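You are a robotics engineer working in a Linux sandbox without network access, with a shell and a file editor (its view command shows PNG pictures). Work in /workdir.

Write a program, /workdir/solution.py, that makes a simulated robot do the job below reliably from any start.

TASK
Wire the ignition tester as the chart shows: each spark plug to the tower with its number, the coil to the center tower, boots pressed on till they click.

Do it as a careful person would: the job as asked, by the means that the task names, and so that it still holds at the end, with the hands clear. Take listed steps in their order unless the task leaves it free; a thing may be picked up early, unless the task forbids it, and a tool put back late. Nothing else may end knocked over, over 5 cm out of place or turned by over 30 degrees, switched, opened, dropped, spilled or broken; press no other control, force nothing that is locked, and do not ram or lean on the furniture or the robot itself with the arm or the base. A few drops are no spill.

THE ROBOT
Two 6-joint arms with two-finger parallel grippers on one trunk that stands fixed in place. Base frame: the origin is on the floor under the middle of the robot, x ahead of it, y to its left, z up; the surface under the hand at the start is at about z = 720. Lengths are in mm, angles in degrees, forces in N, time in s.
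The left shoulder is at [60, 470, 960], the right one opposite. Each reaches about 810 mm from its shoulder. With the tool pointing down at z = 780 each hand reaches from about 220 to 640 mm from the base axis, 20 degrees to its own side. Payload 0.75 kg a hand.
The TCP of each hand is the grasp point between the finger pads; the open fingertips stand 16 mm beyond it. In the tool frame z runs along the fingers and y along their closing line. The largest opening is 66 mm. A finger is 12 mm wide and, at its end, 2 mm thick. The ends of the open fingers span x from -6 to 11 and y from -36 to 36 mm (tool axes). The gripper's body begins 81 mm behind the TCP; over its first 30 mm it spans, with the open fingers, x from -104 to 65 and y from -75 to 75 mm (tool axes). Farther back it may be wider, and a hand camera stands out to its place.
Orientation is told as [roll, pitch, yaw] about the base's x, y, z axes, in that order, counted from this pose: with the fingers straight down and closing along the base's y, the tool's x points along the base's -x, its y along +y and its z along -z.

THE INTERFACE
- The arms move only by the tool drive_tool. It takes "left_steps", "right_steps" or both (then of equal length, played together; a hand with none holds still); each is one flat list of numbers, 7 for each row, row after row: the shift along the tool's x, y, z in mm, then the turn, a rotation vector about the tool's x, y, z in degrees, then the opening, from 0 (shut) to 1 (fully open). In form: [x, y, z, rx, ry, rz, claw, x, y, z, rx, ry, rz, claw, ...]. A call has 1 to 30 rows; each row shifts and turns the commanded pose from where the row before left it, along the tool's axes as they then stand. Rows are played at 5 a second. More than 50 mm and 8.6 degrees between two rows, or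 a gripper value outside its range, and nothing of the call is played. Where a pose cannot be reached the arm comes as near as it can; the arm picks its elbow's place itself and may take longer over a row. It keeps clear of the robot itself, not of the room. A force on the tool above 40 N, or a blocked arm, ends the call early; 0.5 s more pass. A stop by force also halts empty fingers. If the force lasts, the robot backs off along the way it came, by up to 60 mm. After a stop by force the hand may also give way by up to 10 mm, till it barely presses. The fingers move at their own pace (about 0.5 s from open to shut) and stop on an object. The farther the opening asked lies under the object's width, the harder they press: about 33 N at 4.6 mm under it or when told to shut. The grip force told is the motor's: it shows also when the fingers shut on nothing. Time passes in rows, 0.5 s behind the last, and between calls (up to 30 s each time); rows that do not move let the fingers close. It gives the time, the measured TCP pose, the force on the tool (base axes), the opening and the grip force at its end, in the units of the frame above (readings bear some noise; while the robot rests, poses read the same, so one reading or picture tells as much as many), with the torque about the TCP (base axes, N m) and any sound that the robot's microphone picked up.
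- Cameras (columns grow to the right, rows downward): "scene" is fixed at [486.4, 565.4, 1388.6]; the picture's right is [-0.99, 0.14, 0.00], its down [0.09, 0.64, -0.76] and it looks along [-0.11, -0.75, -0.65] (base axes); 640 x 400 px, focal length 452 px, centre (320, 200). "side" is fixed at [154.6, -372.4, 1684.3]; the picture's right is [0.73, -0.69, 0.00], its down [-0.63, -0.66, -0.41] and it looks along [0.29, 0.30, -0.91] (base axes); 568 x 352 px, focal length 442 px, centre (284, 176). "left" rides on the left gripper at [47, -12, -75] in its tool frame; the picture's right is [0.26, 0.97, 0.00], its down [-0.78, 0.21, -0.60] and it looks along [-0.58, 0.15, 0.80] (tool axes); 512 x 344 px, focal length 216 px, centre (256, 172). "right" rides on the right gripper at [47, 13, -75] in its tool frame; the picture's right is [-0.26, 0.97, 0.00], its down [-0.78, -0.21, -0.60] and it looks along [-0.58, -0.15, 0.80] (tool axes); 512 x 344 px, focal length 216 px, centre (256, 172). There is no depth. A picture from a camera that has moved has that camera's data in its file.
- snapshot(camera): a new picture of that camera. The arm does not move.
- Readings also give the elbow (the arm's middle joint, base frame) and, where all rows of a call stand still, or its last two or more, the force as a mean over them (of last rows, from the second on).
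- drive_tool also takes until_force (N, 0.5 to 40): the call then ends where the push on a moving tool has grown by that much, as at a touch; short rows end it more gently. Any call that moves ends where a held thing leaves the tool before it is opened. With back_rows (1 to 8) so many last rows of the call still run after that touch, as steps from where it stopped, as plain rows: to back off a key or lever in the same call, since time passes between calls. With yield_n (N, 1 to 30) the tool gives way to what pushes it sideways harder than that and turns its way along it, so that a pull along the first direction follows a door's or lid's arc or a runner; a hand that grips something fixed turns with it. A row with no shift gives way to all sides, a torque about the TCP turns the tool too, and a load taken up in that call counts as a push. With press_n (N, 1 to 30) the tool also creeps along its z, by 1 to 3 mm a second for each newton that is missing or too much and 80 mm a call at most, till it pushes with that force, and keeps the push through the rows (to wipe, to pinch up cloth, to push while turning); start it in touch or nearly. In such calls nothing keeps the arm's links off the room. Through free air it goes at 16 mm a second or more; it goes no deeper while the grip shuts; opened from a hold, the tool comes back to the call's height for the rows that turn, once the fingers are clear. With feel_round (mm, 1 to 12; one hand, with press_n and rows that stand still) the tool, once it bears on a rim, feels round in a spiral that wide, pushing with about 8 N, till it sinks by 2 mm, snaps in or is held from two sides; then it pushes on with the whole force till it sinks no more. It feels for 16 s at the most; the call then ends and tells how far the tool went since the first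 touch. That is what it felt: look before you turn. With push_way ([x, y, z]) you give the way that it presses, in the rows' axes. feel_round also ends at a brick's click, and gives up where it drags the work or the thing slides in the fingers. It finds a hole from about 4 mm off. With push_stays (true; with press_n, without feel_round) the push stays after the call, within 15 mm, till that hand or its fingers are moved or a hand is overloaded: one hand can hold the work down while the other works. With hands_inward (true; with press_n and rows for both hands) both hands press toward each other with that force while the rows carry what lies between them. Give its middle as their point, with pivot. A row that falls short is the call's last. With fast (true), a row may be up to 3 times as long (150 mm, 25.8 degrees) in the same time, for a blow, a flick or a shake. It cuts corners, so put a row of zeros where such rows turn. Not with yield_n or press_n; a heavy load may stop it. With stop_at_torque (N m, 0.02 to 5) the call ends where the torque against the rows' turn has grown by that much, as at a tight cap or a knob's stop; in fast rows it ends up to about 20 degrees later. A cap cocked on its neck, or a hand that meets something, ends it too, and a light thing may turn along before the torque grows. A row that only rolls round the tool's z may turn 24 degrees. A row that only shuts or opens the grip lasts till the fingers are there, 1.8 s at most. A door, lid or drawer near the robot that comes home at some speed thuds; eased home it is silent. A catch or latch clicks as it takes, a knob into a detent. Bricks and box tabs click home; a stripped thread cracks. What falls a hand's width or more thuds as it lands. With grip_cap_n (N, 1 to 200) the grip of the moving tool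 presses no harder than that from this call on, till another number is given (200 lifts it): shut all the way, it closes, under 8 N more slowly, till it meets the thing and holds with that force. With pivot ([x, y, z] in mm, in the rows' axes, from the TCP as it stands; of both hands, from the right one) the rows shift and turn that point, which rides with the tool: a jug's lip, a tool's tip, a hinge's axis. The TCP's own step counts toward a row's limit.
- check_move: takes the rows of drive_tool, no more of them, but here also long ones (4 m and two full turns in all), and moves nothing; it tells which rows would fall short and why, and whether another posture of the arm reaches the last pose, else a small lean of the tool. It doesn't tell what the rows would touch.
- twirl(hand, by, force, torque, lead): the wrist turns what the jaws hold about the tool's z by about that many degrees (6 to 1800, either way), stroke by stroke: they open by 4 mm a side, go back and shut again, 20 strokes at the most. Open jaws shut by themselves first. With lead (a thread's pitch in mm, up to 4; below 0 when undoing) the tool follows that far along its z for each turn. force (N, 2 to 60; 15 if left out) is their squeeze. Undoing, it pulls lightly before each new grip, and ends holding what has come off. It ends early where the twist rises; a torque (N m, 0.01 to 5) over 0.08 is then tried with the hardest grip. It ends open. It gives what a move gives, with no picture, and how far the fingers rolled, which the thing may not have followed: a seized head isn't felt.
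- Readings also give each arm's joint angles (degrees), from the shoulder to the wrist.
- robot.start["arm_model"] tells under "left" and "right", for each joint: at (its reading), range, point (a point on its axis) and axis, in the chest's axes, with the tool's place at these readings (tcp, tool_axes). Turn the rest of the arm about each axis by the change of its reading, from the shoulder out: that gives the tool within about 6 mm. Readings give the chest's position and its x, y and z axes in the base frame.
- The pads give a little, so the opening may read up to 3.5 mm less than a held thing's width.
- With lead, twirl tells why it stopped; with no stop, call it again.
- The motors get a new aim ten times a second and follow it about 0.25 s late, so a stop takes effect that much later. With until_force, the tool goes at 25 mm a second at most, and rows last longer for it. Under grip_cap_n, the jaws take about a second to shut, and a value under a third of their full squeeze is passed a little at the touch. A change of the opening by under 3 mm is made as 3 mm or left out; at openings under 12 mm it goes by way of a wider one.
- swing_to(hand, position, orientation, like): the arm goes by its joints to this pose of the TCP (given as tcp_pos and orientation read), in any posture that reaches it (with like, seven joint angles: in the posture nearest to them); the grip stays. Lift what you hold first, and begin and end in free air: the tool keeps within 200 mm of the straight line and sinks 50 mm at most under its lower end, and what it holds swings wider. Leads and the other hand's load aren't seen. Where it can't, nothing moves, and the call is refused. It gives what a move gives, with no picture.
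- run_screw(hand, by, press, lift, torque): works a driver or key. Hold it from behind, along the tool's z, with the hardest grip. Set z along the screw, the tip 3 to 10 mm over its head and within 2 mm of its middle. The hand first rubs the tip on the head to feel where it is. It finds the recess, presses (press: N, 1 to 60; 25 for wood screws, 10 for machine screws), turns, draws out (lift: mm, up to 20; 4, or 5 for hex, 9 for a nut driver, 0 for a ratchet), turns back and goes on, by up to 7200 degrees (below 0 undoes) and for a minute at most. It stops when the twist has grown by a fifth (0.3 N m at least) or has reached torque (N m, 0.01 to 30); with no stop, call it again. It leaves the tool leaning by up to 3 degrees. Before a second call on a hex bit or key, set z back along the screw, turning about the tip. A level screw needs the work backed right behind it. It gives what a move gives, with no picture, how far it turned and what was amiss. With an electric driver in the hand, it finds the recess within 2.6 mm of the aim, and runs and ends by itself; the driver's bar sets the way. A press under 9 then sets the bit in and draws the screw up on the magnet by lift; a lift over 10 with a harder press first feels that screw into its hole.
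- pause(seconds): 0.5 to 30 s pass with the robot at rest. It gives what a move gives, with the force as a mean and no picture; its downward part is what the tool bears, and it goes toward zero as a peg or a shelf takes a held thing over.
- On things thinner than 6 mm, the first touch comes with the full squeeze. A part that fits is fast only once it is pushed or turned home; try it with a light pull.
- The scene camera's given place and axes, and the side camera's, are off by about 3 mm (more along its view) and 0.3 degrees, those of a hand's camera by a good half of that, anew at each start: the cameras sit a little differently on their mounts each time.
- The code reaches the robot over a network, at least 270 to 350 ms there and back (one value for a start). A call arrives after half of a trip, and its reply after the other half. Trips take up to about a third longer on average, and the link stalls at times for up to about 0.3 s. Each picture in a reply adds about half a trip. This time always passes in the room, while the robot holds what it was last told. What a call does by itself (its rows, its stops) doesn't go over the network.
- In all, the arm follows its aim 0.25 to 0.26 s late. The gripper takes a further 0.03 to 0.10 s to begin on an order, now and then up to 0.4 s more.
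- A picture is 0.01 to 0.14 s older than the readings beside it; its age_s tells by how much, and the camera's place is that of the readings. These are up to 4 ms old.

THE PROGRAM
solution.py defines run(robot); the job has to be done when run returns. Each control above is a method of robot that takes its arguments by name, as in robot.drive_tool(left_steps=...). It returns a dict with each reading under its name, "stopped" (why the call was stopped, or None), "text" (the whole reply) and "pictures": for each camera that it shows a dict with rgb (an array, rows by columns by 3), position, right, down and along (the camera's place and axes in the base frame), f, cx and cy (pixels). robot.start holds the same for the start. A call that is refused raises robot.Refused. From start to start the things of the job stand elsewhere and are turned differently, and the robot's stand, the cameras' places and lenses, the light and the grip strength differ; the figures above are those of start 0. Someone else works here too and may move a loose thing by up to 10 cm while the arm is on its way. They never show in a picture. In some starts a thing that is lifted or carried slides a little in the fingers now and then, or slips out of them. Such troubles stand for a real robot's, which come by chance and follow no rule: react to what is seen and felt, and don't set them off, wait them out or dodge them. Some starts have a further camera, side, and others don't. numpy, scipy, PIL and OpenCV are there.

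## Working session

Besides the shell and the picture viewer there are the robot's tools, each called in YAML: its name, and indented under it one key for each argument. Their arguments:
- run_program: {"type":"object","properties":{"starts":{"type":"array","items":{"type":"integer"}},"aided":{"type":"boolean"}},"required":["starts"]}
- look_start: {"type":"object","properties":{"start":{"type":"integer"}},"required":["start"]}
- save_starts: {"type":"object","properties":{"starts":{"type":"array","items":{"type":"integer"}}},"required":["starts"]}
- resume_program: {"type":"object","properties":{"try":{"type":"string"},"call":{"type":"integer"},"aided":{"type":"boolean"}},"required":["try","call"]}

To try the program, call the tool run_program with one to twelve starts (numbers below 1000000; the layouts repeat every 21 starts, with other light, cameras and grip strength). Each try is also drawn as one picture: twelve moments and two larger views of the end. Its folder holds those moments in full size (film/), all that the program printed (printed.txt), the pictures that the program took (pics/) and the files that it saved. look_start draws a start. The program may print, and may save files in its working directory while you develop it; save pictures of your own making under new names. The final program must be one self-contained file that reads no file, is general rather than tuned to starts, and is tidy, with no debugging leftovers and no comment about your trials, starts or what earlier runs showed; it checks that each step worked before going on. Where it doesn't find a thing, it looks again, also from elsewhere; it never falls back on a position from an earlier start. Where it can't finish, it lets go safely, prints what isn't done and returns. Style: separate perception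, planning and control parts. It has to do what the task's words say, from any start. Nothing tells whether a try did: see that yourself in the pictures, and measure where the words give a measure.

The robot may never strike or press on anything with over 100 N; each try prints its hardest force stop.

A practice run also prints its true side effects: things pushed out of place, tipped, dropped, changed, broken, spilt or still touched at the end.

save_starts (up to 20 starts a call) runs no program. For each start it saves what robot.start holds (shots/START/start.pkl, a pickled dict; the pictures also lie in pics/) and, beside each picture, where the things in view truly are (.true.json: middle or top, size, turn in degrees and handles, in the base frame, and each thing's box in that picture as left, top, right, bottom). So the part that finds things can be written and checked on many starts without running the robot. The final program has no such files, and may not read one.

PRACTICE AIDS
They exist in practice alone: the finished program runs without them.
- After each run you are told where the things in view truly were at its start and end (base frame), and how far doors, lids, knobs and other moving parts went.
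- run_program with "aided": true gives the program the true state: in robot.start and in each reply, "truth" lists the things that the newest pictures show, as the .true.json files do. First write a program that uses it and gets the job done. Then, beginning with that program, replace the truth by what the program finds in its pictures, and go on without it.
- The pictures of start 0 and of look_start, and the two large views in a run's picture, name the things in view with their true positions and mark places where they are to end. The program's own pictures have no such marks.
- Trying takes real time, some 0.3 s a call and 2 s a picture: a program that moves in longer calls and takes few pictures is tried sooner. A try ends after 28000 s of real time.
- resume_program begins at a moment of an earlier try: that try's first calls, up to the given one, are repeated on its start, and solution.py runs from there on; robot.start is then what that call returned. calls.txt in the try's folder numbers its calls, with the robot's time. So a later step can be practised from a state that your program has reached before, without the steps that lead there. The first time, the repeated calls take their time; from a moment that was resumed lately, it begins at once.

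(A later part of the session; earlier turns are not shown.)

```bash
cd /workdir && cat src/m_plan.py
```

```text
from e_survey import *  # DEV
from l_calib import *  # DEV

SEATED_DEPTH = 23.0
GRIP_FROM_MOUTH = 32.0
STANDOFF = 32.0
NO_SPHERES = np.zeros((0, 4))
RANDOM = np.random.default_rng(0)


def grasp_pose(point, way, side, lean, beyond):
    """The tool that takes a rod at the point from the given side, with its camera toward the rod's way.

    The fingers lean away from that way by the angle lean, and the rod lies some mm beyond the TCP.
    """
    cos, sin = bearing(lean)[:2]
    x, z = sin * way - cos * side, cos * way + sin * side
    return pose(np.stack([x, np.cross(z, x), z], 1), point - beyond * side)


def nominal_hold(lean, beyond=7.0, from_mouth=GRIP_FROM_MOUTH):
    """A boot's frame in the tool frame after a grasp as planned."""
    return invert(grasp_pose(EZ * from_mouth, -EZ, EX, lean, beyond)) @ boot_frame(np.zeros(3), -EZ)


def seat_pose(held, tip, heading, height, back=0.0):
    """The tool that holds the boot upright, its mouth at the height over the tip, pointing along the heading."""
    way, ahead = -held[:3, 2], bearing(heading)
    side = unit(np.cross(way, EY))
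    axes = np.stack([-EZ, np.cross(ahead, -EZ), ahead], 1) @ np.stack([way, np.cross(side, way), side])
    return pose(axes, tip + EZ * height - ahead * back - axes @ held[:3, 3])


def seated_boot(post, colour):
    """A boot on its post, with the stub of cable that rises from it."""
    mouth = COIL_MOUTH if post == "coil" else POST_TIPS[post] - EZ * SEATED_DEPTH
    boot = Boot(mouth, -EZ, colour, post=post)
    boot.path = boot.tail + np.outer(np.arange(0, 70, 8), EZ)
    return boot


def beads(start, end, radius):
    """Spheres (x, y, z, radius) along a line."""
    count = int(norm(np.subtract(end, start)) / (0.8 * radius)) + 2
    return np.c_[np.linspace(start, end, count), [radius] * count]


def arm_spheres(calibration, joints, opening):
    """Spheres that cover an arm and its gripper."""
    tool, (shoulder, elbow, wrist) = calibration.skeleton(joints)
    share = np.linspace(0, 1, 8)[:, None] ** 1.4
    hand = [(1 - share) * [4, side * (opening / 2 + 1), 11, 7] + share * [1, side * (opening / 2 + 18), -58, 30]
            for side in (-1, 1)]
    hand = np.vstack(hand + [beads((0, -58, -87), (0, 58, -87), 30), [[43, 0, -79, 34]],
                             beads((-7, 0, -120), (-7, 0, -190), 44), beads((-55, 0, -112), (-92, 0, -112), 36)])
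    hand = np.c_[apply(tool, hand[:, :3]), hand[:, 3] + 5]
    return np.vstack([beads(shoulder, elbow, 75), beads(elbow, wrist, 55), hand])


class Body:
    """The gripper, and the boot in it, in the tool frame."""

    def __init__(self, opening, held=None, tips=True):
        fingers = finger_parts(opening) + pad_parts(opening)
        parts = wrist_parts() + [part for part in fingers if tips or part.corners[:, 2].max() < 0]
        if held is not None:
            parts.append(rod(held[:3, 3], apply(held, EZ * BOOT_LENGTH), BOOT_RADIUS))
        self.normals = np.vstack([part.normals for part in parts])
        self.offsets = np.concatenate([part.offsets for part in parts])
        self.firsts = np.cumsum([0] + [len(part.normals) for part in parts[:-1]])
        skin = np.vstack([np.linspace(*part.corners[edge], int(norm(np.subtract(*part.corners[edge])) / 28) + 2)
                          for part in parts for edge in part.edges])
        self.skin = skin[np.unique(np.round(skin / 4), axis=0, return_index=True)[1]]

    @staticmethod
    @functools.lru_cache(maxsize=None)
    def bare(opening, tips=True):
        return Body(opening, tips=tips)

    def distance(self, points):
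        return np.maximum.reduceat(points @ self.normals.T - self.offsets, self.firsts, axis=-1).min(-1)


class Obstacles:
    """What an arm must keep clear of, and the leads, which it should disturb little."""

    LIMB_RADIUS = 38.0

    def __init__(self, origin, boots, other_arm, carried=None, wanted=None):
        self.to_base, self.other_arm = invert(origin), other_arm
        pins, soft = [], [np.zeros((0, 5))]
        for name, tip in POST_TIPS.items():
            pins += [beads(tip - EZ * 20, tip - EZ * 4, 5), beads(tip - EZ * 36, tip - EZ * 28, 8)]
        weighted = lambda spheres, weight: np.c_[spheres, np.broadcast_to(weight, len(spheres))]
        for k, boot in enumerate(boots):
            spheres = beads(boot.mouth - 6 * boot.way, boot.tail + 14 * boot.way, BOOT_RADIUS)
            if boot.post:
                pins += [spheres, beads(boot.tail + 7 * boot.way, boot.tail + 3 * boot.way, 6.5)]
            elif boot is not carried and boot is not wanted:
                soft.append(weighted(spheres, 1.5))
            lead = (boot, boot.mate)
            if boot.mate not in boots[:k] and (carried is None or carried not in lead):
                own = wanted is not None and wanted in lead
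                soft.append(weighted(np.c_[boot.path, [CABLE_RADIUS] * len(boot.path)], 0.4 if own else 1.0))
        self.pins, self.soft = np.vstack(pins), np.vstack(soft)

    def solid_distance(self, points):
        """Distance to the table, the tester's bulk, the robot's platform and the zones of other things."""
        x, y, z = np.moveaxis(points, -1, 0)
        most = lambda *values: np.max(np.broadcast_arrays(*values), 0)
        slab = lambda xs, ys, top: most(xs[0] - x, x - xs[1], ys[0] - y, y - ys[1], z - top)
        drum = lambda centre, radius, top: most(np.hypot(x - centre[0], y - centre[1]) - radius, z - top)
        in_base = apply(self.to_base, points)
        return np.min([z, slab((-55, 70), (-334, 205), PLATE_TOP), slab((-31, 15), (-306, -102), 41),
                       drum((0, 0), 59, 108), drum(COIL_MOUTH, 28, 119), drum((55, -65), 30, 92),
                       most(85 + 0.3 * z - x, z - 320), most(y + 440, z - 185, -140 - x),
                       most(335 - y, z - 200, -140 - x), most(in_base[..., 0] - 165, in_base[..., 2] - 836)], 0)

    def check(self, body, tools, limbs, margin):
        """For each posture the least clearance of hard things, and how far it gets within the margin of leads."""
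        axes, places = tools[:, :3, :3], tools[:, None, :3, 3]
        forearm = limbs[:, 2:] + np.linspace(0, 1, 7)[:, None] * (limbs[:, 1:2] - limbs[:, 2:])
        hard = np.minimum(self.solid_distance(body.skin @ axes.transpose(0, 2, 1) + places).min(1),
                          self.solid_distance(forearm).min(1) - self.LIMB_RADIUS)

        def gaps(spheres):
            local = (spheres[:, :3] - places) @ axes
            result = np.maximum(np.abs(local - [-26, 0, -90]) - [90, 76, 112], 0).max(-1) - spheres[:, 3]
            near = result < 30
            result[near] = body.distance(local[near]) - np.broadcast_to(spheres[:, 3], near.shape)[near]
            apart = np.sum(forearm ** 2, -1)[..., None] - 2 * forearm @ spheres[:, :3].T
            apart = np.sqrt(np.maximum(apart.min(1) + np.sum(spheres[:, :3] ** 2, 1), 0))
            return np.minimum(result, apart - spheres[:, 3] - self.LIMB_RADIUS)

        soft = np.maximum(np.reshape(margin, (-1, 1)) - gaps(self.soft), 0) @ self.soft[:, 4]
        return np.minimum(hard, gaps(np.vstack([self.pins, self.other_arm])).min(1)), soft

    def in_jaws(self, tool, opening):
        """How much of other leads would be pinched as well."""
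        local = apply(invert(tool), self.soft[:, :3])
        within = np.all(np.abs(local - [1, 0, -2]) < np.add([7, opening / 2, 18], self.soft[:, 3:4] - 1), 1)
        return np.sum(within & (self.soft[:, 4] >= 1))


class Choice:
    """A planned action and its cost."""

    def __init__(self, cost, **details):
        self.cost = cost
        self.__dict__.update(details)


def cheapest(choices):
    return min((choice for choice in choices if choice is not None), key=lambda choice: choice.cost, default=None)


class Planner:
    """Plans grasps, seatings and paths for one arm."""

    JOINT_ROOM = 5.0
    CLEARANCE = 24.0
    LEASH = 345.0
    LEANS = (48, 54, 60, 66)

    def __init__(self, calibration, obstacles, joints):
        self.calibration, self.obstacles, self.joints = calibration, obstacles, joints

    def beside(self, other_arm):
        """The same planner with the other arm elsewhere."""
        obstacles = copy.copy(self.obstacles)
        obstacles.other_arm = other_arm
        return Planner(self.calibration, obstacles, self.joints)

    def _chains(self, tools):
        """The runs of postures that go through these poses without a flip of the wrist."""
        for first in self.calibration.postures(tools[0], self.JOINT_ROOM):
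            chain = [first]
            for tool in tools[1:]:
                posture = self.calibration.posture(tool, chain[-1], self.JOINT_ROOM)
                if posture is None or np.abs(posture - chain[-1]).max() > 50:
                    break
                chain.append(posture)
            else:
                yield np.array(chain)

    def _judge(self, tools, body, margin):
        """The best run of postures through the poses: its strain as the cost, its clearances, its touch on leads."""
        options = []
        for chain in self._chains(tools):
            placed, limbs = self.calibration.skeleton(chain)
            span, bend = norm(limbs[:, 2] - limbs[:, 0]).max(), np.abs(chain[:, 4]).min()
            if span < 600:
                strain = 0.2 * max(0, span - 570) + 0.08 * max(0, 35 - bend) + 0.3 * max(0, 10 - bend)
                strain += 0.004 * np.abs(chain[0] - self.joints)[3:].sum()
                options.append(Choice(strain, chain=chain, placed=placed, limbs=limbs))
        best = cheapest(options)
        if best is not None:
            best.hard, best.soft = self.obstacles.check(body, best.placed, best.limbs, margin)
        return best

    def seating(self, held, post):
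        """The best heading from which to press the held boot onto the post."""
        tip, body, options = POST_TIPS[post], Body.bare(25.0), []
        reach = tip - apply(self.calibration.origin(), self.calibration.model.shoulder)
        for heading in np.degrees(np.arctan2(reach[1], reach[0])) + np.arange(-96, 97, 6):
            tools = [seat_pose(held, tip, heading, height) for height in (30, 0, -SEATED_DEPTH - 1)]
            found = self._judge(tools + [tools[-1] @ pose(position=-40 * EZ)], body, 6.0)
            if found is not None and found.hard.min() > 0.5:
                cost = found.cost + 0.8 * max(0, 8 - found.hard.min()) + 0.015 * found.soft.sum()
                options.append(Choice(cost, heading=heading, posture=found.chain[0]))
        return cheapest(options)

    def seatings(self, post):
        """The seating for each lean of the fingers; it costs more if a little more lean would spoil it."""
        found = {lean: self.seating(nominal_hold(lean), post) for lean in (*self.LEANS, self.LEANS[-1] + 6)}
        return {lean: 0.7 * found[lean].cost + 0.3 * (found[lean + 6].cost if found[lean + 6] else 15)
                for lean in self.LEANS if found[lean]}

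    def grasp_tool(self, point, way, side, lean, skew, opening, thickness):
        """A grasp that goes as deep as the ground allows, or None if that is too shallow."""
        side = unit(side - way * (side @ way))
        way = turn(side * skew) @ way
        pads = np.vstack([part.corners for part in pad_parts(opening)])
        beyond = np.arange(6.0, 16.1 - thickness / 4, 0.5)
        places = apply(grasp_pose(point, way, side, lean, 0), pads) - beyond[:, None, None] * side
        beyond = beyond[self.obstacles.solid_distance(places).min(1) > 0.3]
        if len(beyond):
            cost = 0.8 * max(0, beyond[0] - 17.5 + thickness / 2) + 0.1 * abs(skew)
            return Choice(cost, tool=grasp_pose(point, way, side, lean, beyond[0]), point=point, way=way, side=side,
                          lean=lean, skew=skew, opening=opening, thickness=thickness, beyond=beyond[0],
                          sign=1, from_mouth=GRIP_FROM_MOUTH)

    def grasp(self, point, way, lean, thickness=2 * BOOT_RADIUS):
        """The best way to take a boot or a cable at this point."""
        if point[2] < 19:
            turns = [(roll, skew) for roll in (0, -5, 5, -10, 10) for skew in (0, -14, 14)]
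        else:
            turns = [(roll, 0) for roll in range(-180, 180, 12)]
        best, down = None, unit(np.cross(way, np.cross(-EZ + 0.01 * EX, way)))
        for spare, penalty in ((14, 0.0), (8, 1.2), (22, 1.5)):
            body, trunk = Body.bare(thickness + spare), Body.bare(thickness + spare, False)
            for roll, skew in turns if best is None or best.cost > penalty else ():
                plan = self.grasp_tool(point, way, turn(way * roll) @ down, lean, skew, thickness + spare, thickness)
                if plan is None or best is not None and plan.cost + penalty > best.cost:
                    continue
                found = self._judge([shifted(plan.tool, -plan.side * back) for back in (STANDOFF, 14, 0)], body, 2.0)
                if found is None or found.hard.min() < 0 or found.hard[:2].min() < 3:
                    continue
                room = self.obstacles.check(trunk, found.placed, found.limbs, 0.0)[0].min()
                plan.cost += penalty + 0.5 * found.cost + 0.6 * max(0, 10 - room) + 0.12 * found.soft.sum()
                plan.cost += 5 * self.obstacles.in_jaws(plan.tool, plan.opening)
                plan.posture = found.chain[0]
                best = cheapest([best, plan])
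        return best

    def transfer(self, boot, seatings):
        """The best grasp of the boot for one of the seatings, with both costs, or None."""
        best = None
        for lean in sorted(seatings, key=seatings.get):
            if best is None or best.cost > seatings[lean] + 0.5:
                grasp = self.grasp(boot.mouth - GRIP_FROM_MOUTH * boot.way, boot.way, lean)
                best = cheapest([best, grasp and Choice(grasp.cost + seatings[lean], grasp=grasp)])
        return best

    def handle(self, boot, steps, sign):
        """The best grasp some steps along the lead (none: on the boot), the camera toward the mouth or away."""
        if steps == 0:
            point, way, thickness = boot.mouth - GRIP_FROM_MOUTH * boot.way, boot.way, 2 * BOOT_RADIUS
        else:
            point, way = boot.path[steps - 1:steps + 2].mean(0), unit(boot.path[steps - 2] - boot.path[steps + 2])
            thickness = 2 * CABLE_RADIUS
            if point[2] < 9 and abs(way[2]) < 0.2:
                point[2], way = CABLE_RADIUS, unit(way * [1, 1, 0])
        grasp = cheapest(self.grasp(point, sign * way, lean, thickness) for lean in (60, 85))
        if grasp:
            grasp.sign, grasp.from_mouth = sign, BOOT_LENGTH + steps * Survey.STRIDE if steps else GRIP_FROM_MOUTH
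            grasp.cost += 0.035 * (grasp.from_mouth - GRIP_FROM_MOUTH)
        return grasp

    def offers(self, held, anchor, count=700):
        """Poses in front of the tester in which a boot can be held out to the other hand, the best first."""
        body, found = Body(2 * CABLE_RADIUS, held), []
        now = self.calibration.tool(self.joints)
        for rotation in Rotation.random(count, random_state=RANDOM).as_matrix():
            rotation = rotation if rotation[2, 2] > 0 else rotation @ turn(EX * 180)
            frame = pose(rotation, RANDOM.uniform([-240, -160, 70], [-100, 220, 220]))
            tool, shown = frame @ invert(held), Boot(frame[:3, 3], -frame[:3, 2], anchor.colour)
            toward = anchor.tail + 80 * EZ - shown.tail
            if norm(tool[:3, 3] - anchor.tail) > self.LEASH - 50 or shown.way @ unit(toward) > 0.1:
                continue
            judged = self._judge([tool, tool @ pose(position=-50 * EZ)], body, 10.0)
            if judged is not None and judged.hard[0] > self.CLEARANCE and judged.hard[1] > 0:
                cost = judged.cost + 0.05 * judged.soft[0] + 1.5 * (1 + shown.way @ unit(toward))
                cost += 0.006 * norm(turn_vector(tool[:3, :3] @ now[:3, :3].T))
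                found.append(Choice(0.5 * cost, posture=judged.chain[0], shown=shown))
        return sorted(found, key=lambda offer: offer.cost)

    def landings(self, grasp, boot, others, count=260):
        """Places in front of the tester where the boot can be laid down with this grasp, the best first."""
        mate, found = boot.mate, []
        for _ in range(count):
            target = RANDOM.uniform([-180, -380, BOOT_RADIUS], [-105, 200, BOOT_RADIUS])
            away = target - (mate.middle if mate else boot.middle - 400 * boot.way)
            flat = turn(EZ * RANDOM.normal(0, 15)) @ unit(away * [1, 1, 0])
            way = unit(flat - EZ * RANDOM.uniform(0, 0.7 if mate and mate.post else 0.2))
            side = turn(way * RANDOM.uniform(-55, 55)) @ unit(np.cross(way, np.cross(-EZ, way)))
            point = target - way * (grasp.from_mouth - BOOT_LENGTH / 2) + EZ * (14 - 26 * way[2])
            tool = grasp_pose(point, grasp.sign * way, side, grasp.lean, grasp.beyond)
            low, high = (230, 300) if mate and mate.post else (420, 700)
            cost = 0.05 * max(0, low - norm(away)) + 0.2 * max(0, norm(away) - high)
            cost += 0.012 * norm(turn_vector(tool[:3, :3] @ grasp.tool[:3, :3].T)) + 0.004 * norm(target - boot.middle)
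            cost += sum(0.1 * max(0, 70 - norm(other.middle - target)) for other in others + [boot])
            cost += 0.15 * max(0, 25 - norm(self.obstacles.soft[:, :3] - target).min(initial=25))
            stance = self.stance(tool, Body.bare(grasp.opening), 3.0)
            if stance:
                landed = Boot(target + flat * BOOT_LENGTH / 2, flat, boot.colour)
                found.append(Choice(cost + 0.5 * stance.cost, tool=tool, posture=stance.posture, landed=landed))
        return sorted(found, key=lambda landing: landing.cost)

    def stance(self, tool, body, clearance=15.0):
        """The posture for a pose in free air, if there is room for it."""
        found = self._judge([tool], body, 8.0)
        if found is not None and found.hard[0] > clearance:
            return Choice(found.cost + 0.1 * found.soft[0], tool=tool, posture=found.chain[0])

    @staticmethod
    def _course(nodes):
        """The nodes with two more wherever the wrist goes through straight: there it does nothing but bend."""
        course = [nodes[0]]
        for a, b in zip(nodes, nodes[1:]):
            if a[4] * b[4] < 0:
                straight = a + (b - a) * a[4] / (a[4] - b[4])
                course += [np.r_[straight[:4], np.clip(end[4], -11, 13), straight[5]] for end in (a, b)]
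            course.append(b)
        return course

    def _path_cost(self, nodes, body, anchor):
        course = self._course(nodes)
        legs = [np.linspace(a, b, int(np.max(np.abs(b - a) / [2.2, 2.2, 2.2, 6, 5, 7])) + 2)[1:]
                for a, b in zip(course, course[1:])]
        tools, limbs = self.calibration.skeleton(np.vstack([nodes[0]] + legs))
        strides = np.r_[0, norm(np.diff(tools[:, :3, 3], axis=0)) + 60 * norm(np.diff(tools[:, :3, 1], axis=0))]
        gone = np.cumsum(strides)
        left = gone[-1] - gone
        hard, soft = self.obstacles.check(body, tools, limbs, np.minimum(14, 2 + 0.2 * np.minimum(gone, left)))
        wanted = np.minimum(self.CLEARANCE, np.minimum(hard[0] + 0.3 * gone, hard[-1] + 0.3 * left) - 2)
        short = np.maximum(wanted - hard, 0)
        clear = np.all(hard > np.minimum(0.4 * wanted, wanted - 2))
        if anchor is not None:
            leash = norm(tools[:, :3, 3] - anchor)
            over = np.maximum(leash - max(self.LEASH, leash[0] + 8, leash[-1] + 8), 0)
            short, clear = short + over, clear and over.max() < 20
        trouble = (0.02 * short + 0.003 * soft) @ strides + (0 if clear else 200)
        trouble += sum(0.1 * max(0, 12 - abs(via[4])) for via in nodes[1:-1])
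        return Choice(trouble + 0.004 * gone[-1], trouble=trouble, clear=clear, nodes=nodes)

    def path(self, goal, body, anchor=None):
        """Postures from the present one to the goal, or None. A held lead stays within reach of its anchor."""
        start, model = self.joints, self.calibration.model
        best = self._path_cost([start, goal], body, anchor)
        for attempt in range(220):
            if best.trouble < 0.3 + 0.01 * attempt or best.clear and attempt >= 110:
                break
            if attempt % 3 < 2 or len(best.nodes) == 2 or attempt < 24:
                lift = RANDOM.uniform([-130, -60, -10], [10, 60, 170]) * RANDOM.uniform(0.3, 1.2)
                shares = RANDOM.uniform([0, 0.7], [0.3, 1]) if attempt % 2 else RANDOM.uniform(0, 1, 1)
                mixed = [start + (goal - start) * share for share in shares]
                vias = [self.calibration.posture(shifted(self.calibration.tool(q), lift + RANDOM.normal(0, 20, 3)),
                                                 q, self.JOINT_ROOM) for q in mixed]
            else:
                vias = [q + RANDOM.normal(0, [3, 4, 5, 8, 8, 10]) for q in best.nodes[1:-1]]
            if all(q is not None and model.room(q) > self.JOINT_ROOM for q in vias):
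                best = cheapest([best, self._path_cost([start, *vias, goal], body, anchor)])
        note("path", attempt, round(best.trouble, 1), best.clear, *[q.round().astype(int).tolist() for q in best.nodes])  # DEV
        return self._course(best.nodes)[1:] if best.clear else None
```

```bash
cd /workdir && cat src/n_strategy.py src/t_task.py
```

```text
from m_plan import *  # DEV


class Strategy:
    """Chooses which boot goes on a post, and whether it gets there directly, from hand to hand, or by a halt."""

    def __init__(self, rig, post, anchor):
        self.rig, self.post, self.anchor = rig, post, anchor
        self.misses, self.detours = [], 0

    def candidates(self):
        """The loose boots that may go on: the other end of the anchor's lead, or ends of unused leads."""
        loose = self.rig.loose
        if self.anchor is not None:
            boot = self.rig.seated[self.anchor]
            sure = boot.mate in loose and (boot.colour == "blue" or boot.margin > 3.5 and boot.support > 0.7)
            return [boot.mate] if sure else []
        yellow = [boot for boot in loose if boot.colour == "yellow" and (boot.mate is None or boot.mate in loose)]
        standing = [boot for boot in yellow if boot.stands_on(self.post)]
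        half_done = sum(boot.colour == "yellow" for boot in self.rig.seated.values()) % 2
        return standing or [boot for boot in yellow if boot.mate or boot.score > 0.88 and not half_done]

    def reluctance(self, boot):
        """What speaks against this boot. A lead is best taken at its end near the plugs, and from the top."""
        cost = 10 * (1 - boot.score)
        if self.anchor is None:
            far_end = boot.path[-1]
            outward = -1 if self.post == "plug 4" else 1
            cost += 7 * (boot.middle[1] > far_end[1]) + 4 * (boot.mate is None)
            cost += 0.02 * np.clip(-outward * (far_end[0] + 140), -80, 80)
            for other in self.rig.loose:
                if other not in (boot, boot.mate):
                    apart = boot.path[:, None] - other.path
                    crossing = norm(apart[..., :2]) < 6
                    cost += np.clip(-0.4 * apart[..., 2][crossing].mean(), 0, 1.5) if crossing.any() else 0
        return cost

    def missed(self, hand, grasp):
        """How often a grasp like this one has come to nothing."""
        return sum(norm(point - grasp.point) < 15 and (1 if other is hand else 0.5) for other, point in self.misses)

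    def choose(self):
        boots = sorted(self.candidates(), key=self.reluctance)
        self.seatings = {hand: self.rig.planner(hand, wanted=boots[0] if self.anchor else None)
                         .beside(NO_SPHERES).seatings(self.post) for hand in self.rig.hands}
        note("  seatings", *[np.array(list(s.values())) for s in self.seatings.values()])  # DEV
        plans = [self.direct(boot, hand) for boot in boots for hand in self.rig.hands]
        fair = lambda limit: cheapest(plans) is not None and cheapest(plans).cost < limit + 6 * self.detours
        if self.anchor is not None and not fair(12):
            plans += [self.by_both_hands(boots[0], hand) for hand in self.rig.hands]
        if not fair(18):
            plans += [self.by_a_halt(boot, hand) for boot in boots[:3] for hand in self.rig.hands]
        for p in plans: p and note("  option", p.kind, p.hand.side, p.boot.middle.round(), p.cost, "grasp", p.grasp.cost, p.grasp.lean, p.grasp.from_mouth, p.grasp.sign, p.grasp.opening, "rel", self.reluctance(p.boot))  # DEV
        return cheapest(plans)

    def _plan(self, kind, cost, hand, boot, grasp, **details):
        cost += self.reluctance(boot) + 4 * self.missed(hand, grasp)
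        return Choice(cost, kind=kind, hand=hand, boot=boot, grasp=grasp, **details)

    def direct(self, boot, hand):
        found = self.rig.planner(hand, wanted=boot).transfer(boot, self.seatings[hand])
        return found and self._plan("direct", found.cost, hand, boot, found.grasp)

    def by_both_hands(self, boot, giver):
        """One hand lifts the boot by its cable and holds it out to the other."""
        planner = self.rig.planner(giver, wanted=boot)
        grasps = [planner.handle(boot, steps, 1) for steps in (4, 5, 6) if self.seatings[self.rig.other(giver)]]
        grasp = min(filter(None, grasps), key=lambda grasp: grasp.cost + 4 * self.missed(giver, grasp), default=None)
        meeting = grasp and self.meeting(giver, nominal_hold(grasp.lean, grasp.beyond, grasp.from_mouth), boot, 12)
        return meeting and self._plan("both hands", 3 + 0.6 * grasp.cost + meeting.cost, giver, boot, grasp)

    def meeting(self, giver, held, boot, tries=30):
        """The giver's best posture for the other hand to take the boot."""
        taker, meetings = self.rig.other(giver), []
        planner = self.rig.planner(taker, carried=boot)
        for offer in self.rig.planner(giver, carried=boot).offers(held, boot.mate):
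            arm = arm_spheres(giver.calibration, offer.posture, 2 * CABLE_RADIUS)
            found = planner.beside(arm).transfer(offer.shown, self.seatings[taker])
            if found:
                eye = apply(shifted(found.grasp.tool, -found.grasp.side * STANDOFF), taker.told_mount[:3, 3])
                cost = offer.cost + found.cost + 2 * dark_backdrop(eye, offer.shown, arm)
                meetings.append(Choice(cost, posture=offer.posture))
            tries -= 1 if found else 0.3
            if tries <= 0:
                break
        return cheapest(meetings)

    def by_a_halt(self, boot, hand):
        """The hand lays the boot down where one of the arms can take it and seat it."""
        planner, others = self.rig.planner(hand, wanted=boot), [b for b in self.rig.loose if b is not boot]
        grasps = [planner.handle(boot, steps, sign) for steps in (0, 3, 6, 10, 15, 21) for sign in (1, -1)]
        takers = {taker: self.rig.planner(taker, carried=boot) for taker in self.rig.hands}
        plans = []
        for grasp in sorted(filter(None, grasps), key=lambda grasp: grasp.cost + 4 * self.missed(hand, grasp))[:3]:
            for landing in takers[hand].landings(grasp, boot, others)[:5]:
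                onward = cheapest(takers[taker].transfer(landing.landed, self.seatings[taker]) for taker in takers)
                cost = 4 + grasp.cost + landing.cost + (onward.cost if onward else 25)
                plans.append(self._plan("halt", cost, hand, boot, grasp, landing=landing))
        return cheapest(plans)


def dark_backdrop(eye, boot, spheres):
    """The share of a boot that is seen from the eye against an arm or the robot's trunk."""
    rays = unit(boot.axis() - eye)
    reach = (spheres[:, :3] - eye) @ rays.T
    beside = norm(eye + reach[..., None] * rays - spheres[:, None, :3]) - spheres[:, 3:]
    return np.mean(np.any((beside < 0) & (reach > 0), 0) | (rays[:, 0] < -0.4))
from r_handle import *  # DEV

STEPS = [("plug 3", None), ("tower 3", "plug 3"), ("plug 2", None), ("tower 2", "plug 2"), ("center tower", "coil"),
         ("plug 4", None), ("tower 4", "plug 4"), ("plug 1", None), ("tower 1", "plug 1")]
VIEWPOINTS = {
    "right": [([-150, -50, 300], [0, 0, 20]), ([-150, -250, 300], [0, 0, 0]), ([-110, -330, 330], [0, -10, 90])],
    "left": [([-190, 120, 300], [0, 0, -20]), ([-230, 280, 300], [0, -25, -30]), ([-110, 260, 310], [0, -10, -90])]}
FURTHER_VIEWPOINTS = {
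    "right": [([-230, -60, 270], [0, -30, 20]), ([-230, -280, 270], [0, -30, 0]), ([-200, -150, 230], [0, 0, 80])],
    "left": [([-150, 230, 280], [0, 0, 0]), ([-230, 90, 260], [0, -25, -10]), ([-200, 230, 230], [0, 0, -80])]}


class Job:
    """Wires the tester one boot at a time, the far towers first: look, choose, take, press on, let go."""

    ROUNDS = 8

    def __init__(self, robot):
        self.rig = Rig(robot)

    def locate_tester(self):
        """Find the tester with the fixed cameras, else with the hands' cameras from several places."""
        rig = self.rig

        def pictures():
            yield from (rig.picture(name) for name in rig.fixed_cameras)
            for hand in rig.hands:
                hand.follow([hand.parking])
            yield from (rig.picture(name) for name in rig.fixed_cameras)
            for hand in rig.hands:
                sign = np.sign(hand.model.shoulder[1])
                for y, yaw in ((200, -30), (80, -10), (300, -50)):
                    posture = hand.model.nearest(tool_pose([330, sign * y, 1050], [0, -20, sign * yaw]), hand.joints, 5)
                    if posture is not None and hand.follow([posture]):
                        yield rig.picture(hand.side)
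                hand.follow([hand.parking])

        best = None, 0.45
        for picture in pictures():
            best = max(best, find_tester(picture), key=lambda found: found[1])
            note("tester", best[1])  # DEV
            if best[1] > 0.6:
                break
        if best[0] is None:
            raise Setback("the tester is not found")
        for hand in rig.hands:
            hand.calibration = Calibration(hand.model, invert(best[0]), hand.told_mount)

    def survey(self, thorough=False):
        """Look at the bench from both hands and the fixed cameras, and find all leads."""
        rig, views = self.rig, []
        for hand in sorted(rig.hands, key=lambda hand: hand.is_parked):
            rig.park(rig.other(hand))
            for position, orientation in VIEWPOINTS[hand.side] + FURTHER_VIEWPOINTS[hand.side] * thorough:
                planner, body = rig.planner(hand), Body.bare(hand.WIDEST)
                stance = cheapest(planner.stance(tool_pose(np.add(position, shift), orientation), body)
                                  for shift in ([0, 0, 0], [-40, 0, 10], [-40, 0, 50]))
                if stance and rig.travel(hand, stance.posture, opening=hand.WIDEST):
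                    picture = hand.look()
                    if picture.placed:
                        solids = [part.placed(picture.tool) for part in finger_parts(hand.width)]
                        views.append(View(picture, rig.landmarks() + solids + rig.other(hand).solids()))
            rig.park(hand)
        if len(views) < 3:
            self.locate_tester()
            raise Setback("the hands' cameras did not see the tester where it was")
        arms = [part for hand in rig.hands for part in hand.solids()]
        for name in rig.fixed_cameras:
            picture = rig.picture(name)
            if place_fixed_camera(picture, rig.hands[0].calibration.origin(), rig.landmarks(), arms):
                views.append(View(picture, rig.landmarks() + arms))
        rig.loose = Survey(views, list(rig.seated.values())).boots
        A = list(rig.seated.values()) + rig.loose  # DEV
        for k, b in enumerate(A): note("  boot", k, b.post or "", b.colour[0], b.middle.round(), b.way * 10, b.score, "mate", A.index(b.mate) if b.mate else "-", b.margin, b.support)  # DEV
        keep("survey", dict(views=[dict(rgb=v.picture.rgb.astype(np.uint8), f=v.picture.focal, c=v.picture.centre, camera=v.camera, horizon=v.horizon.astype(np.float16)) for v in views], boots=A, cal=[h.calibration for h in rig.hands], joints=[h.joints for h in rig.hands]))  # DEV

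    def connect(self, post, anchor):
        """Seat one boot on the post; anchor is the post that holds the other end of its lead, if any."""
        strategy, thorough = Strategy(self.rig, post, anchor), False
        handling = Handling(self.rig, strategy)
        for _ in range(self.ROUNDS):
            try:
                self.survey(thorough)
                thorough = True
                if not strategy.candidates():
                    raise Setback("the boot for it is not found")
                plan = strategy.choose()
                if plan is None:
                    raise Setback("the boot for it is out of reach")
                note("plan", post, plan.hand.side, plan.boot.middle.round(), plan.kind, plan.cost, plan.landing.landed.middle if hasattr(plan, "landing") else "", plan.grasp.point)  # DEV
                thorough = False
                handling.carry_out(plan)
            except (Setback, self.rig.robot.Refused) as setback:
                print(f"{post}: {setback}")
                note("SETBACK", post, setback)  # DEV
                handling.recover()
            if post in self.rig.seated:
                break

    def run(self):
        """Returns what is not done."""
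        rig = self.rig
        self.locate_tester()
        for post, anchor in STEPS * 2:
            if post not in rig.seated and (anchor is None or anchor in rig.seated):
                self.connect(post, anchor)
        for hand in rig.hands:
            rig.park(hand)
        return ([f"no boot on {post}" for post, _ in STEPS if post not in rig.seated]
                + [f"no click from {post}" for post in rig.unheard])


def run(robot):
    try:
        faults = Job(robot).run()
    except Setback as setback:
        faults = [str(setback)]
    print("Not done: " + ", ".join(faults) if faults else "Done: all nine boots clicked home.")
```

```bash
cd /workdir && cat src/p_control.py src/q_press.py
```

```text
from n_strategy import *  # DEV


class Setback(Exception):
    """A step did not work; the job goes on from a new look."""


class Hand:
    """Drives one arm. Tool poses and forces are in the bench frame.

    While the hand holds a lead it knows the boot, the grasp, and (held) the boot's frame in the tool frame.
    """

    STIFFNESS = np.array([1.0, 3.7, 4.2, 0.85, 2.3, 0.6])
    PLAY = np.array([0.38, 1.4, 0.75, 0.45, 0.42, 0.3]) / 2
    WIDEST = 66.0

    def __init__(self, rig, side):
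        self.rig, self.side = rig, side
        self.model = ArmModel(rig.robot.start, side)
        self.aim = self.told_tool
        self.told_mount = invert(self.aim) @ rig.picture(side).told
        self.calibration = Calibration(self.model, np.eye(4), self.told_mount)
        self.opening, self.slack = self.width, np.zeros(6)
        self.boot = self.grasp = self.held = None
        self.fell_short = False
        parking = tool_pose([300, 0.8 * self.model.shoulder[1], 1060], [0, 0, 0])
        self.parking = min(self.model.inverse(parking), key=lambda q: abs(q[3]))

    def reading(self, name):
        return self.rig.readings[f"{self.side}_{name}"]

    @property
    def width(self):
        return self.reading("grip_width")

    @property
    def told_tool(self):
        return tool_pose(self.reading("tcp_pos"), self.reading("orientation"))

    @property
    def joints(self):
        """The joint readings, sharpened by the reading of the tool's pose."""
        joints = np.array(self.reading("joint angles"))[self.model.REAL_JOINTS]
        weights = 1 / np.array([0.4] * 3 + [0.06] * 3)
        rows = self.model.jacobian(joints) * weights[:, None]
        misfit = difference(self.model.forward(joints), self.told_tool) * weights
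        return joints + np.linalg.solve(rows.T @ rows + np.eye(6) / 0.05 ** 2, rows.T @ misfit)

    @property
    def tool(self):
        return self.calibration.tool(self.joints)

    @property
    def force(self):
        told = self.rig.readings.get(f"{self.side}_mean force", self.reading("force"))
        return self.calibration.origin()[:3, :3] @ told

    @property
    def is_parked(self):
        return np.abs(self.joints - self.parking)[:3].max() < 5

    @property
    def aimed_joints(self):
        found = self.model.nearest(self.aim, self.joints, -5)
        return self.joints if found is None else found

    def play(self, aims):
        """Send commanded poses (base frame) as rows. False if the arm was stopped or fell short."""
        for first in range(0, len(aims), 30):
            rows = []
            for aim in aims[first:first + 30]:
                step, self.aim = invert(self.aim) @ aim, aim
                rows += [*step[:3, 3], *turn_vector(step[:3, :3]), min(1.0, self.opening / self.WIDEST)]
            reply = self.rig.robot.drive_tool(**{f"{self.side}_steps": [float(v) for v in rows]})
            self.rig.readings = reply
            self.rig.listen(reply)
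            extra = [l for l in reply["text"].split("\n") if not l.startswith(("t:", "left_", "right_", "chest", "stops so far", self.side + " joints allow"))]  # DEV
            sys.modules["devlog"].T[0] = reply["t"]  # DEV
            if extra: note("   !", extra)  # DEV
            self.fell_short = "short by" in reply["text"] and "measured one" not in reply["text"]
            if self.fell_short or "measured one" in reply["text"]:
                self.aim, self.slack = self.told_tool, np.zeros(6)
                return False
        return True

    def follow(self, postures, pace=1.0):
        """Move through the postures on straight lines in joint space."""
        aims, last, before = [], self.aimed_joints, self.joints
        for posture in postures:
            count = max(1, int(np.ceil(np.abs(posture - last).max() / (11 * pace))))
            while True:
                leg = [aims[-1] if aims else self.aim]
                leg += [self.model.forward(last + (posture - last) * k / count) for k in range(1, count + 1)]
                steps = np.array([difference(a, b) for a, b in zip(leg, leg[1:])])
                if norm(steps[:, :3]).max() < 40 * pace and norm(steps[:, 3:]).max() < 8 * pace or count > 200:
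                    break
                count += 1
            aims, before, last = aims + leg[1:], last, posture
        done = self.play(aims + aims[-1:])
        if done:
            self.slack = np.clip(self.slack + (last - before), -self.PLAY, self.PLAY)
        return done

    def step(self, step, push=np.zeros(3), free=True, rows=2, pace=30.0, and_back=False):
        """Move the tool by a small step and add a force to its push, for good or only for a moment.

        In free air each joint's command first crosses what is left of its friction band.
        """
        to_base, joints = self.calibration.origin()[:3, :3].T, self.joints
        jacobian, weights = self.model.jacobian(joints), np.array([1, 1, 1, 2, 2, 2.0])
        weighted = jacobian * weights[:, None]
        wish = np.r_[to_base @ step[:3], to_base @ step[3:]] * weights
        change = np.linalg.solve(weighted.T @ weighted + 0.02 * np.eye(6), weighted.T @ wish)
        if free:
            matters = np.clip(np.abs(change) * norm(weighted.T) / 0.3, 0, 1)
            change += (np.sign(change) * self.PLAY - self.slack) * 0.8 * matters
        load = np.degrees(jacobian[:3].T @ (to_base @ push)) / 1000 / self.STIFFNESS
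        aimed = self.aimed_joints
        count = int(np.ceil(max(norm((jacobian @ (change + load))[:3]) / pace, np.abs(change + load).max() / 4, 1e-3)))
        aims = [self.model.forward(aimed + (change + load) * k / count) for k in range(1, count + 1)]
        done = self.play(aims + aims[-1:] * (rows - 1) + [self.aim] * 2 * and_back)
        if done:
            self.slack = np.clip(self.slack + change - (self.joints - joints), -self.PLAY, self.PLAY)
        return done

    def grip(self, opening):
        self.opening = opening
        return self.play([self.aim] * 3)

    def look(self):
        """A picture of the hand's camera, placed on the bench."""
        picture = self.rig.picture(self.side)
        blinds = finger_parts(self.width)
        if self.held is not None:
            blinds += [part.placed(self.held) for part in lathe((0, 0), [(-3, 12), (55, 12)], "screen")]
        self.calibration.observe(picture, self.joints, self.rig.landmarks(), blinds)
        picture.mount = self.calibration.mount()
        picture.tool = picture.camera @ invert(picture.mount)
        note("look", self.side, picture.placed, picture.fit.quality, picture.fit.count, picture.fit.x @ picture.fit.x)  # DEV
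        return picture

    def glide(self, tool):
        """Go to a near pose on a straight line."""
        start = self.tool
        step = difference(start, tool)
        count = int(max(norm(step[:3]) / 30, norm(step[3:]) / 10)) + 1
        postures = [self.joints]
        for k in range(1, count + 1):
            postures.append(self.calibration.posture(nudged(start, step * k / count), postures[-1], 2.0))
            if postures[-1] is None or np.abs(postures[-1] - postures[-2]).max() > 70:
                postures.pop()
                break
        sag = np.clip(self.aimed_joints - postures[0] - self.slack, -1.5, 1.5)
        done = len(postures) > 1 and self.follow([q + sag for q in postures[1:]], 0.6)
        return done and len(postures) > count

    def spheres(self):
        """The arm, and the boot that it holds, as an obstacle for the other one."""
        spheres = [arm_spheres(self.calibration, self.joints, self.width)]
        if self.held is not None:
            spheres.append(beads(*apply(self.tool @ self.held, [6 * EZ, BOOT_LENGTH * EZ]), BOOT_RADIUS))
        return np.vstack(spheres)

    def solids(self):
        """The arm as it hides things from other cameras."""
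        tool, (shoulder, elbow, wrist) = self.calibration.skeleton(self.joints)
        hand = [part.placed(tool) for part in finger_parts(self.width) + wrist_parts()]
        return hand + [rod(shoulder, elbow, 70), rod(elbow, wrist, 45)]


class Rig:
    """The robot with its last readings and what it knows of the boots; moves the arms by planned paths."""

    def __init__(self, robot):
        self.robot, self.readings, self.clicks = robot, robot.start, 0
        self.fixed_cameras = [name for name in ("scene", "side") if name in robot.start["pictures"]]
        self.seated, self.loose, self.unheard = {"coil": seated_boot("coil", "blue")}, [], []
        self.tester = tester_parts()
        self.hands = [Hand(self, "right"), Hand(self, "left")]

    def listen(self, reply):
        heard = [line for line in reply["text"].split("\n") if line.startswith("heard")]
        self.clicks += sum("snap" in line or "click" in line for line in heard)

    def picture(self, camera):
        reply = self.robot.snapshot(camera=camera)
        self.listen(reply)
        if "heard" in reply["text"]: note("   ! snapshot", reply["text"])  # DEV
        return Picture(reply["pictures"][camera])

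    def landmarks(self):
        boots = [boot for boot in self.seated.values() if boot.post != "coil"]
        return self.tester + [part for boot in boots for part in boot_parts(boot_frame(boot.mouth, boot.way))]

    def record(self, boot, post, clicked):
        """Note that the boot now sits on the post; where its lead runs is not known till the next survey."""
        self.seated[post] = seated_boot(post, boot.colour)
        self.unheard += [post] * (not clicked)
        self.loose = [other for other in self.loose if other not in (boot, boot.mate)]
        if boot.mate and boot.mate.post:
            self.seated[boot.mate.post] = seated_boot(boot.mate.post, boot.colour)

    def other(self, hand):
        return self.hands[1 - self.hands.index(hand)]

    def planner(self, hand, carried=None, wanted=None):
        boots = list(self.seated.values()) + self.loose
        obstacles = Obstacles(hand.calibration.origin(), boots, self.other(hand).spheres(), carried, wanted)
        return Planner(hand.calibration, obstacles, hand.joints)

    def travel(self, hand, posture, opening=None, wanted=None):
        """Go to the posture. False if there is no path or the arm met something."""
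        body, boot = Body(max(hand.width, opening or 0), hand.held), hand.boot
        anchor = boot.mate.tail if boot and boot.mate and boot.mate.post else None
        for _ in range(3):
            postures = self.planner(hand, boot, wanted).path(posture, body, anchor)
            if postures is None:
                continue
            hand.opening = hand.opening if opening is None else opening
            if not hand.follow(postures, 0.7 if boot else 1.0) and not hand.fell_short:
                return False
            if np.abs(hand.joints - posture).max() < (2.5 if hand.fell_short else 25):
                return True
        return False

    def park(self, hand):
        """Take the hand out of the way; where it is hemmed in, first draw it back along its fingers."""
        for escape in ([0, 0, 0], [0, 0, 40], [-50, 0, 0], [-30, 0, 60]):
            if hand.is_parked:
                break
            if any(escape):
                hand.glide(shifted(hand.tool, escape - 25 * hand.tool[:3, 2]))
            self.travel(hand, hand.parking, opening=hand.WIDEST if escape[0] == 0 else None)
from p_control import *  # DEV


def measure_hold(hand):
    """Find how the held boot sits in the fingers now. False if it is not seen there."""
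    thickness = hand.grasp.thickness
    if not thickness - 4 < hand.width < thickness + 2.5:
        raise Setback("the lead is not in the fingers")
    if thickness > 2 * CABLE_RADIUS:
        spread, turns = [4, 1, 3, 6, 1.5], [EY * tilt for tilt in (14, -14, 28, -28)]
    else:
        spread, turns = [7, 4, 5, 7, 6], [[swing, tilt, 0] for tilt in range(-30, 31, 10) for swing in (-12, 0, 12)]
    picture = hand.look()
    frame, quality = search_boot(picture, hand.held, np.array(spread), hand.width, turns)
    if quality < 0.55:
        frame, quality = fit_boot(picture, hand.held, 2.5 * np.array(spread), hand.width)
    note("hold", frame[:3, 3], angle_between(-frame[:3, 2], EZ), quality)  # DEV
    if quality >= 0.55:
        hand.held = frame
    return quality >= 0.55


class Press:
    """Presses the held boot onto a post until it clicks, starting about 30 mm over the tip."""

    ENTERED, HARDEST = 10.0, 34.0

    def __init__(self, hand, post, heading):
        self.hand, self.tip, self.heading = hand, POST_TIPS[post], heading
        self.radial = unit((self.tip - hand.calibration.skeleton(hand.joints)[1][0]) * [1, 1, 0])
        self.across = np.cross(EZ, self.radial)
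        self.drag, self.load = np.zeros(3), np.zeros(3)
        self.clicks_before, self.entered = hand.rig.clicks, False

    @property
    def clicked(self):
        return self.hand.rig.clicks > self.clicks_before

    @property
    def mouth(self):
        """Where the mouth is, from the tip."""
        return apply(self.hand.tool, self.hand.held[:3, 3]) - self.tip

    @property
    def astray(self):
        return norm(self.mouth[:2]) > 6.5

    def error(self, height, aside=0.0):
        return difference(self.hand.tool, seat_pose(self.hand.held, self.tip + aside, self.heading, height))

    def run(self):
        """Afterwards the boot has clicked, or at least sits deep on the post."""
        for attempt, ahead in enumerate((0, 0, 2.5, -2.5)):
            aside = ahead * bearing(self.heading)
            self.line_up(aside)
            self.entered = self.enter(17.0 + 2 * attempt, aside)
            if self.entered:
                break
            self.draw_off()
        else:
            raise Setback("the boot does not go onto the post")
        self.drive_home()
        for _ in range(2):
            if not self.clicked and self.grip_anew():
                self.drive_home()

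    def move_to(self, height, aside=0.0):
        step, sideways = self.error(height, aside), (self.mouth - aside) @ self.across
        if abs(sideways) < 0.8:
            step[:3] += self.across * sideways
        done = self.hand.step(step)
        note("  al", self.mouth, self.error(self.mouth[2])[3:], self.hand.force)  # DEV
        if not done:
            raise Setback("the arm was stopped over the post")

    def line_up(self, aside):
        """Come down to just over the tip, measuring boot and post in one picture on the way."""
        self.move_to(22)
        self.move_to(13)
        self.drag = self.hand.force * [1, 1, 0]
        measure_hold(self.hand)
        for height in (9, 5.5, 2.5, 1.5, 1.5):
            self.move_to(height, aside)
            mouth = self.mouth - aside
            if mouth[2] < 4 and abs(mouth @ self.radial) < 0.9 and abs(mouth @ self.across) < 1.4:
                break

    def bear(self, advance, extra, sway=0.0):
        """A step in touch: sink, push harder, and give way to what presses from the side.

        The joints' friction shows as a side force; deep on the post less of it is allowed for.
        """
        allowed = np.clip(0.3 * self.drag, -3, 3) if self.entered else np.clip(0.6 * self.drag, -8, 8)
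        push = 0.55 * (self.hand.force * [1, 1, 0] - allowed) - EZ * extra + sway
        tilt = self.error(self.mouth[2])[3:]
        upright = 0.6 * tilt * (not self.entered or norm(tilt[:2]) > 1.5)
        done = self.hand.step(np.r_[-EZ * advance, upright], push, free=False, rows=3)
        self.load = self.load + push if done else np.zeros(3)
        note("  pr", self.mouth, tilt, self.hand.force, self.load)  # DEV
        return done

    def enter(self, limit, aside):
        """Ease the mouth over the tip. False if it catches on the tip or slides past the post."""
        self.hand.step(self.error(-7, aside) * [0.7, 0.7, 1, 0.7, 0.7, 0.7], pace=3)
        gain, stalls, self.load = 3.0, 0, np.zeros(3)
        for _ in range(14):
            height, force = self.mouth[2], self.hand.force[2]
            if self.clicked or height < -self.ENTERED:
                return self.clicked or not self.astray
            stalls += force > limit - 3 and gain < 0.8
            extra = min(0.0 if gain > 1.5 else 3.0, limit - force)
            sway = self.radial * 5.0 * (-1) ** stalls * (stalls > 0)
            if stalls > 2 or self.hand.width < 12 or not self.bear(min(3.0, 1.1 * max(gain, 0.3)), extra, sway):
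                break
            gain = height - self.mouth[2]
        return False

    def drive_home(self):
        """Push harder step by step; at the limit rock the boot and give it short shoves."""
        hand, gain, stalls = self.hand, 2.0, 0
        for _ in range(30):
            height, force = self.mouth[2], hand.force[2]
            stalls += force > self.HARDEST - 3 and gain < 0.8
            if self.clicked or stalls > 7 or height < -SEATED_DEPTH - 5 or hand.width < 12:
                break
            if stalls in (3, 5, 7):
                stalls += 1
                if not hand.step(np.zeros(6), -EZ * (4 + 2 * stalls), free=False, and_back=True):
                    self.load = np.zeros(3)
                note("  shove", self.mouth, hand.force)  # DEV
            else:
                sway = (self.radial + 0.5 * self.across) * 4.0 * (-1) ** stalls * (force > self.HARDEST - 3)
                extra = min(0.0 if gain > 1.5 else 3.5, self.HARDEST - force)
                stalls += not self.bear(min(2.5, 1.1 * max(gain, 0.2)), extra, sway)
            gain = height - self.mouth[2]
        if self.clicked and hand.force[2] < 26 and self.mouth[2] > 0.7 - SEATED_DEPTH:
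            self.bear(1.5, 1.0)
        self.unload()

    def unload(self):
        self.hand.step(np.zeros(6), -self.load, free=False)
        self.load = np.zeros(3)

    def grip_anew(self):
        """Take the boot, which stands on the post, a little higher up. False if that does not work."""
        hand, depth = self.hand, 17.0
        if hand.width > 14 and measure_hold(hand):
            self.entered = not self.astray
            depth = -self.mouth[2]
        if not self.entered:
            raise Setback("the boot is beside the post")
        lean = np.clip(angle_between(hand.held[:3, 2], -EZ), 45, 70)
        hand.grip(30)
        hand.held = nominal_hold(lean, 6.0, 36.0)
        for _ in range(3):
            hand.step(self.error(-depth))
        hand.grip(0)
        if hand.width < 12:
            self.entered = False
            raise Setback("the boot did not stay on the post")
        return hand.width > 14 and measure_hold(hand)

    def draw_off(self):
        """Take a boot that has not gone on off the post again."""
        self.unload()
        self.drag = -self.drag
        for _ in range(14):
            if self.mouth[2] > 0 or self.hand.force[2] < -28 or not self.bear(-4.0, -1.5):
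                break
        if self.mouth[2] < -3:
            raise Setback("the boot is stuck on the post")
        self.hand.step(np.r_[EZ * (30 - self.mouth[2]), 0, 0, 0], -self.load)
        measure_hold(self.hand)
```

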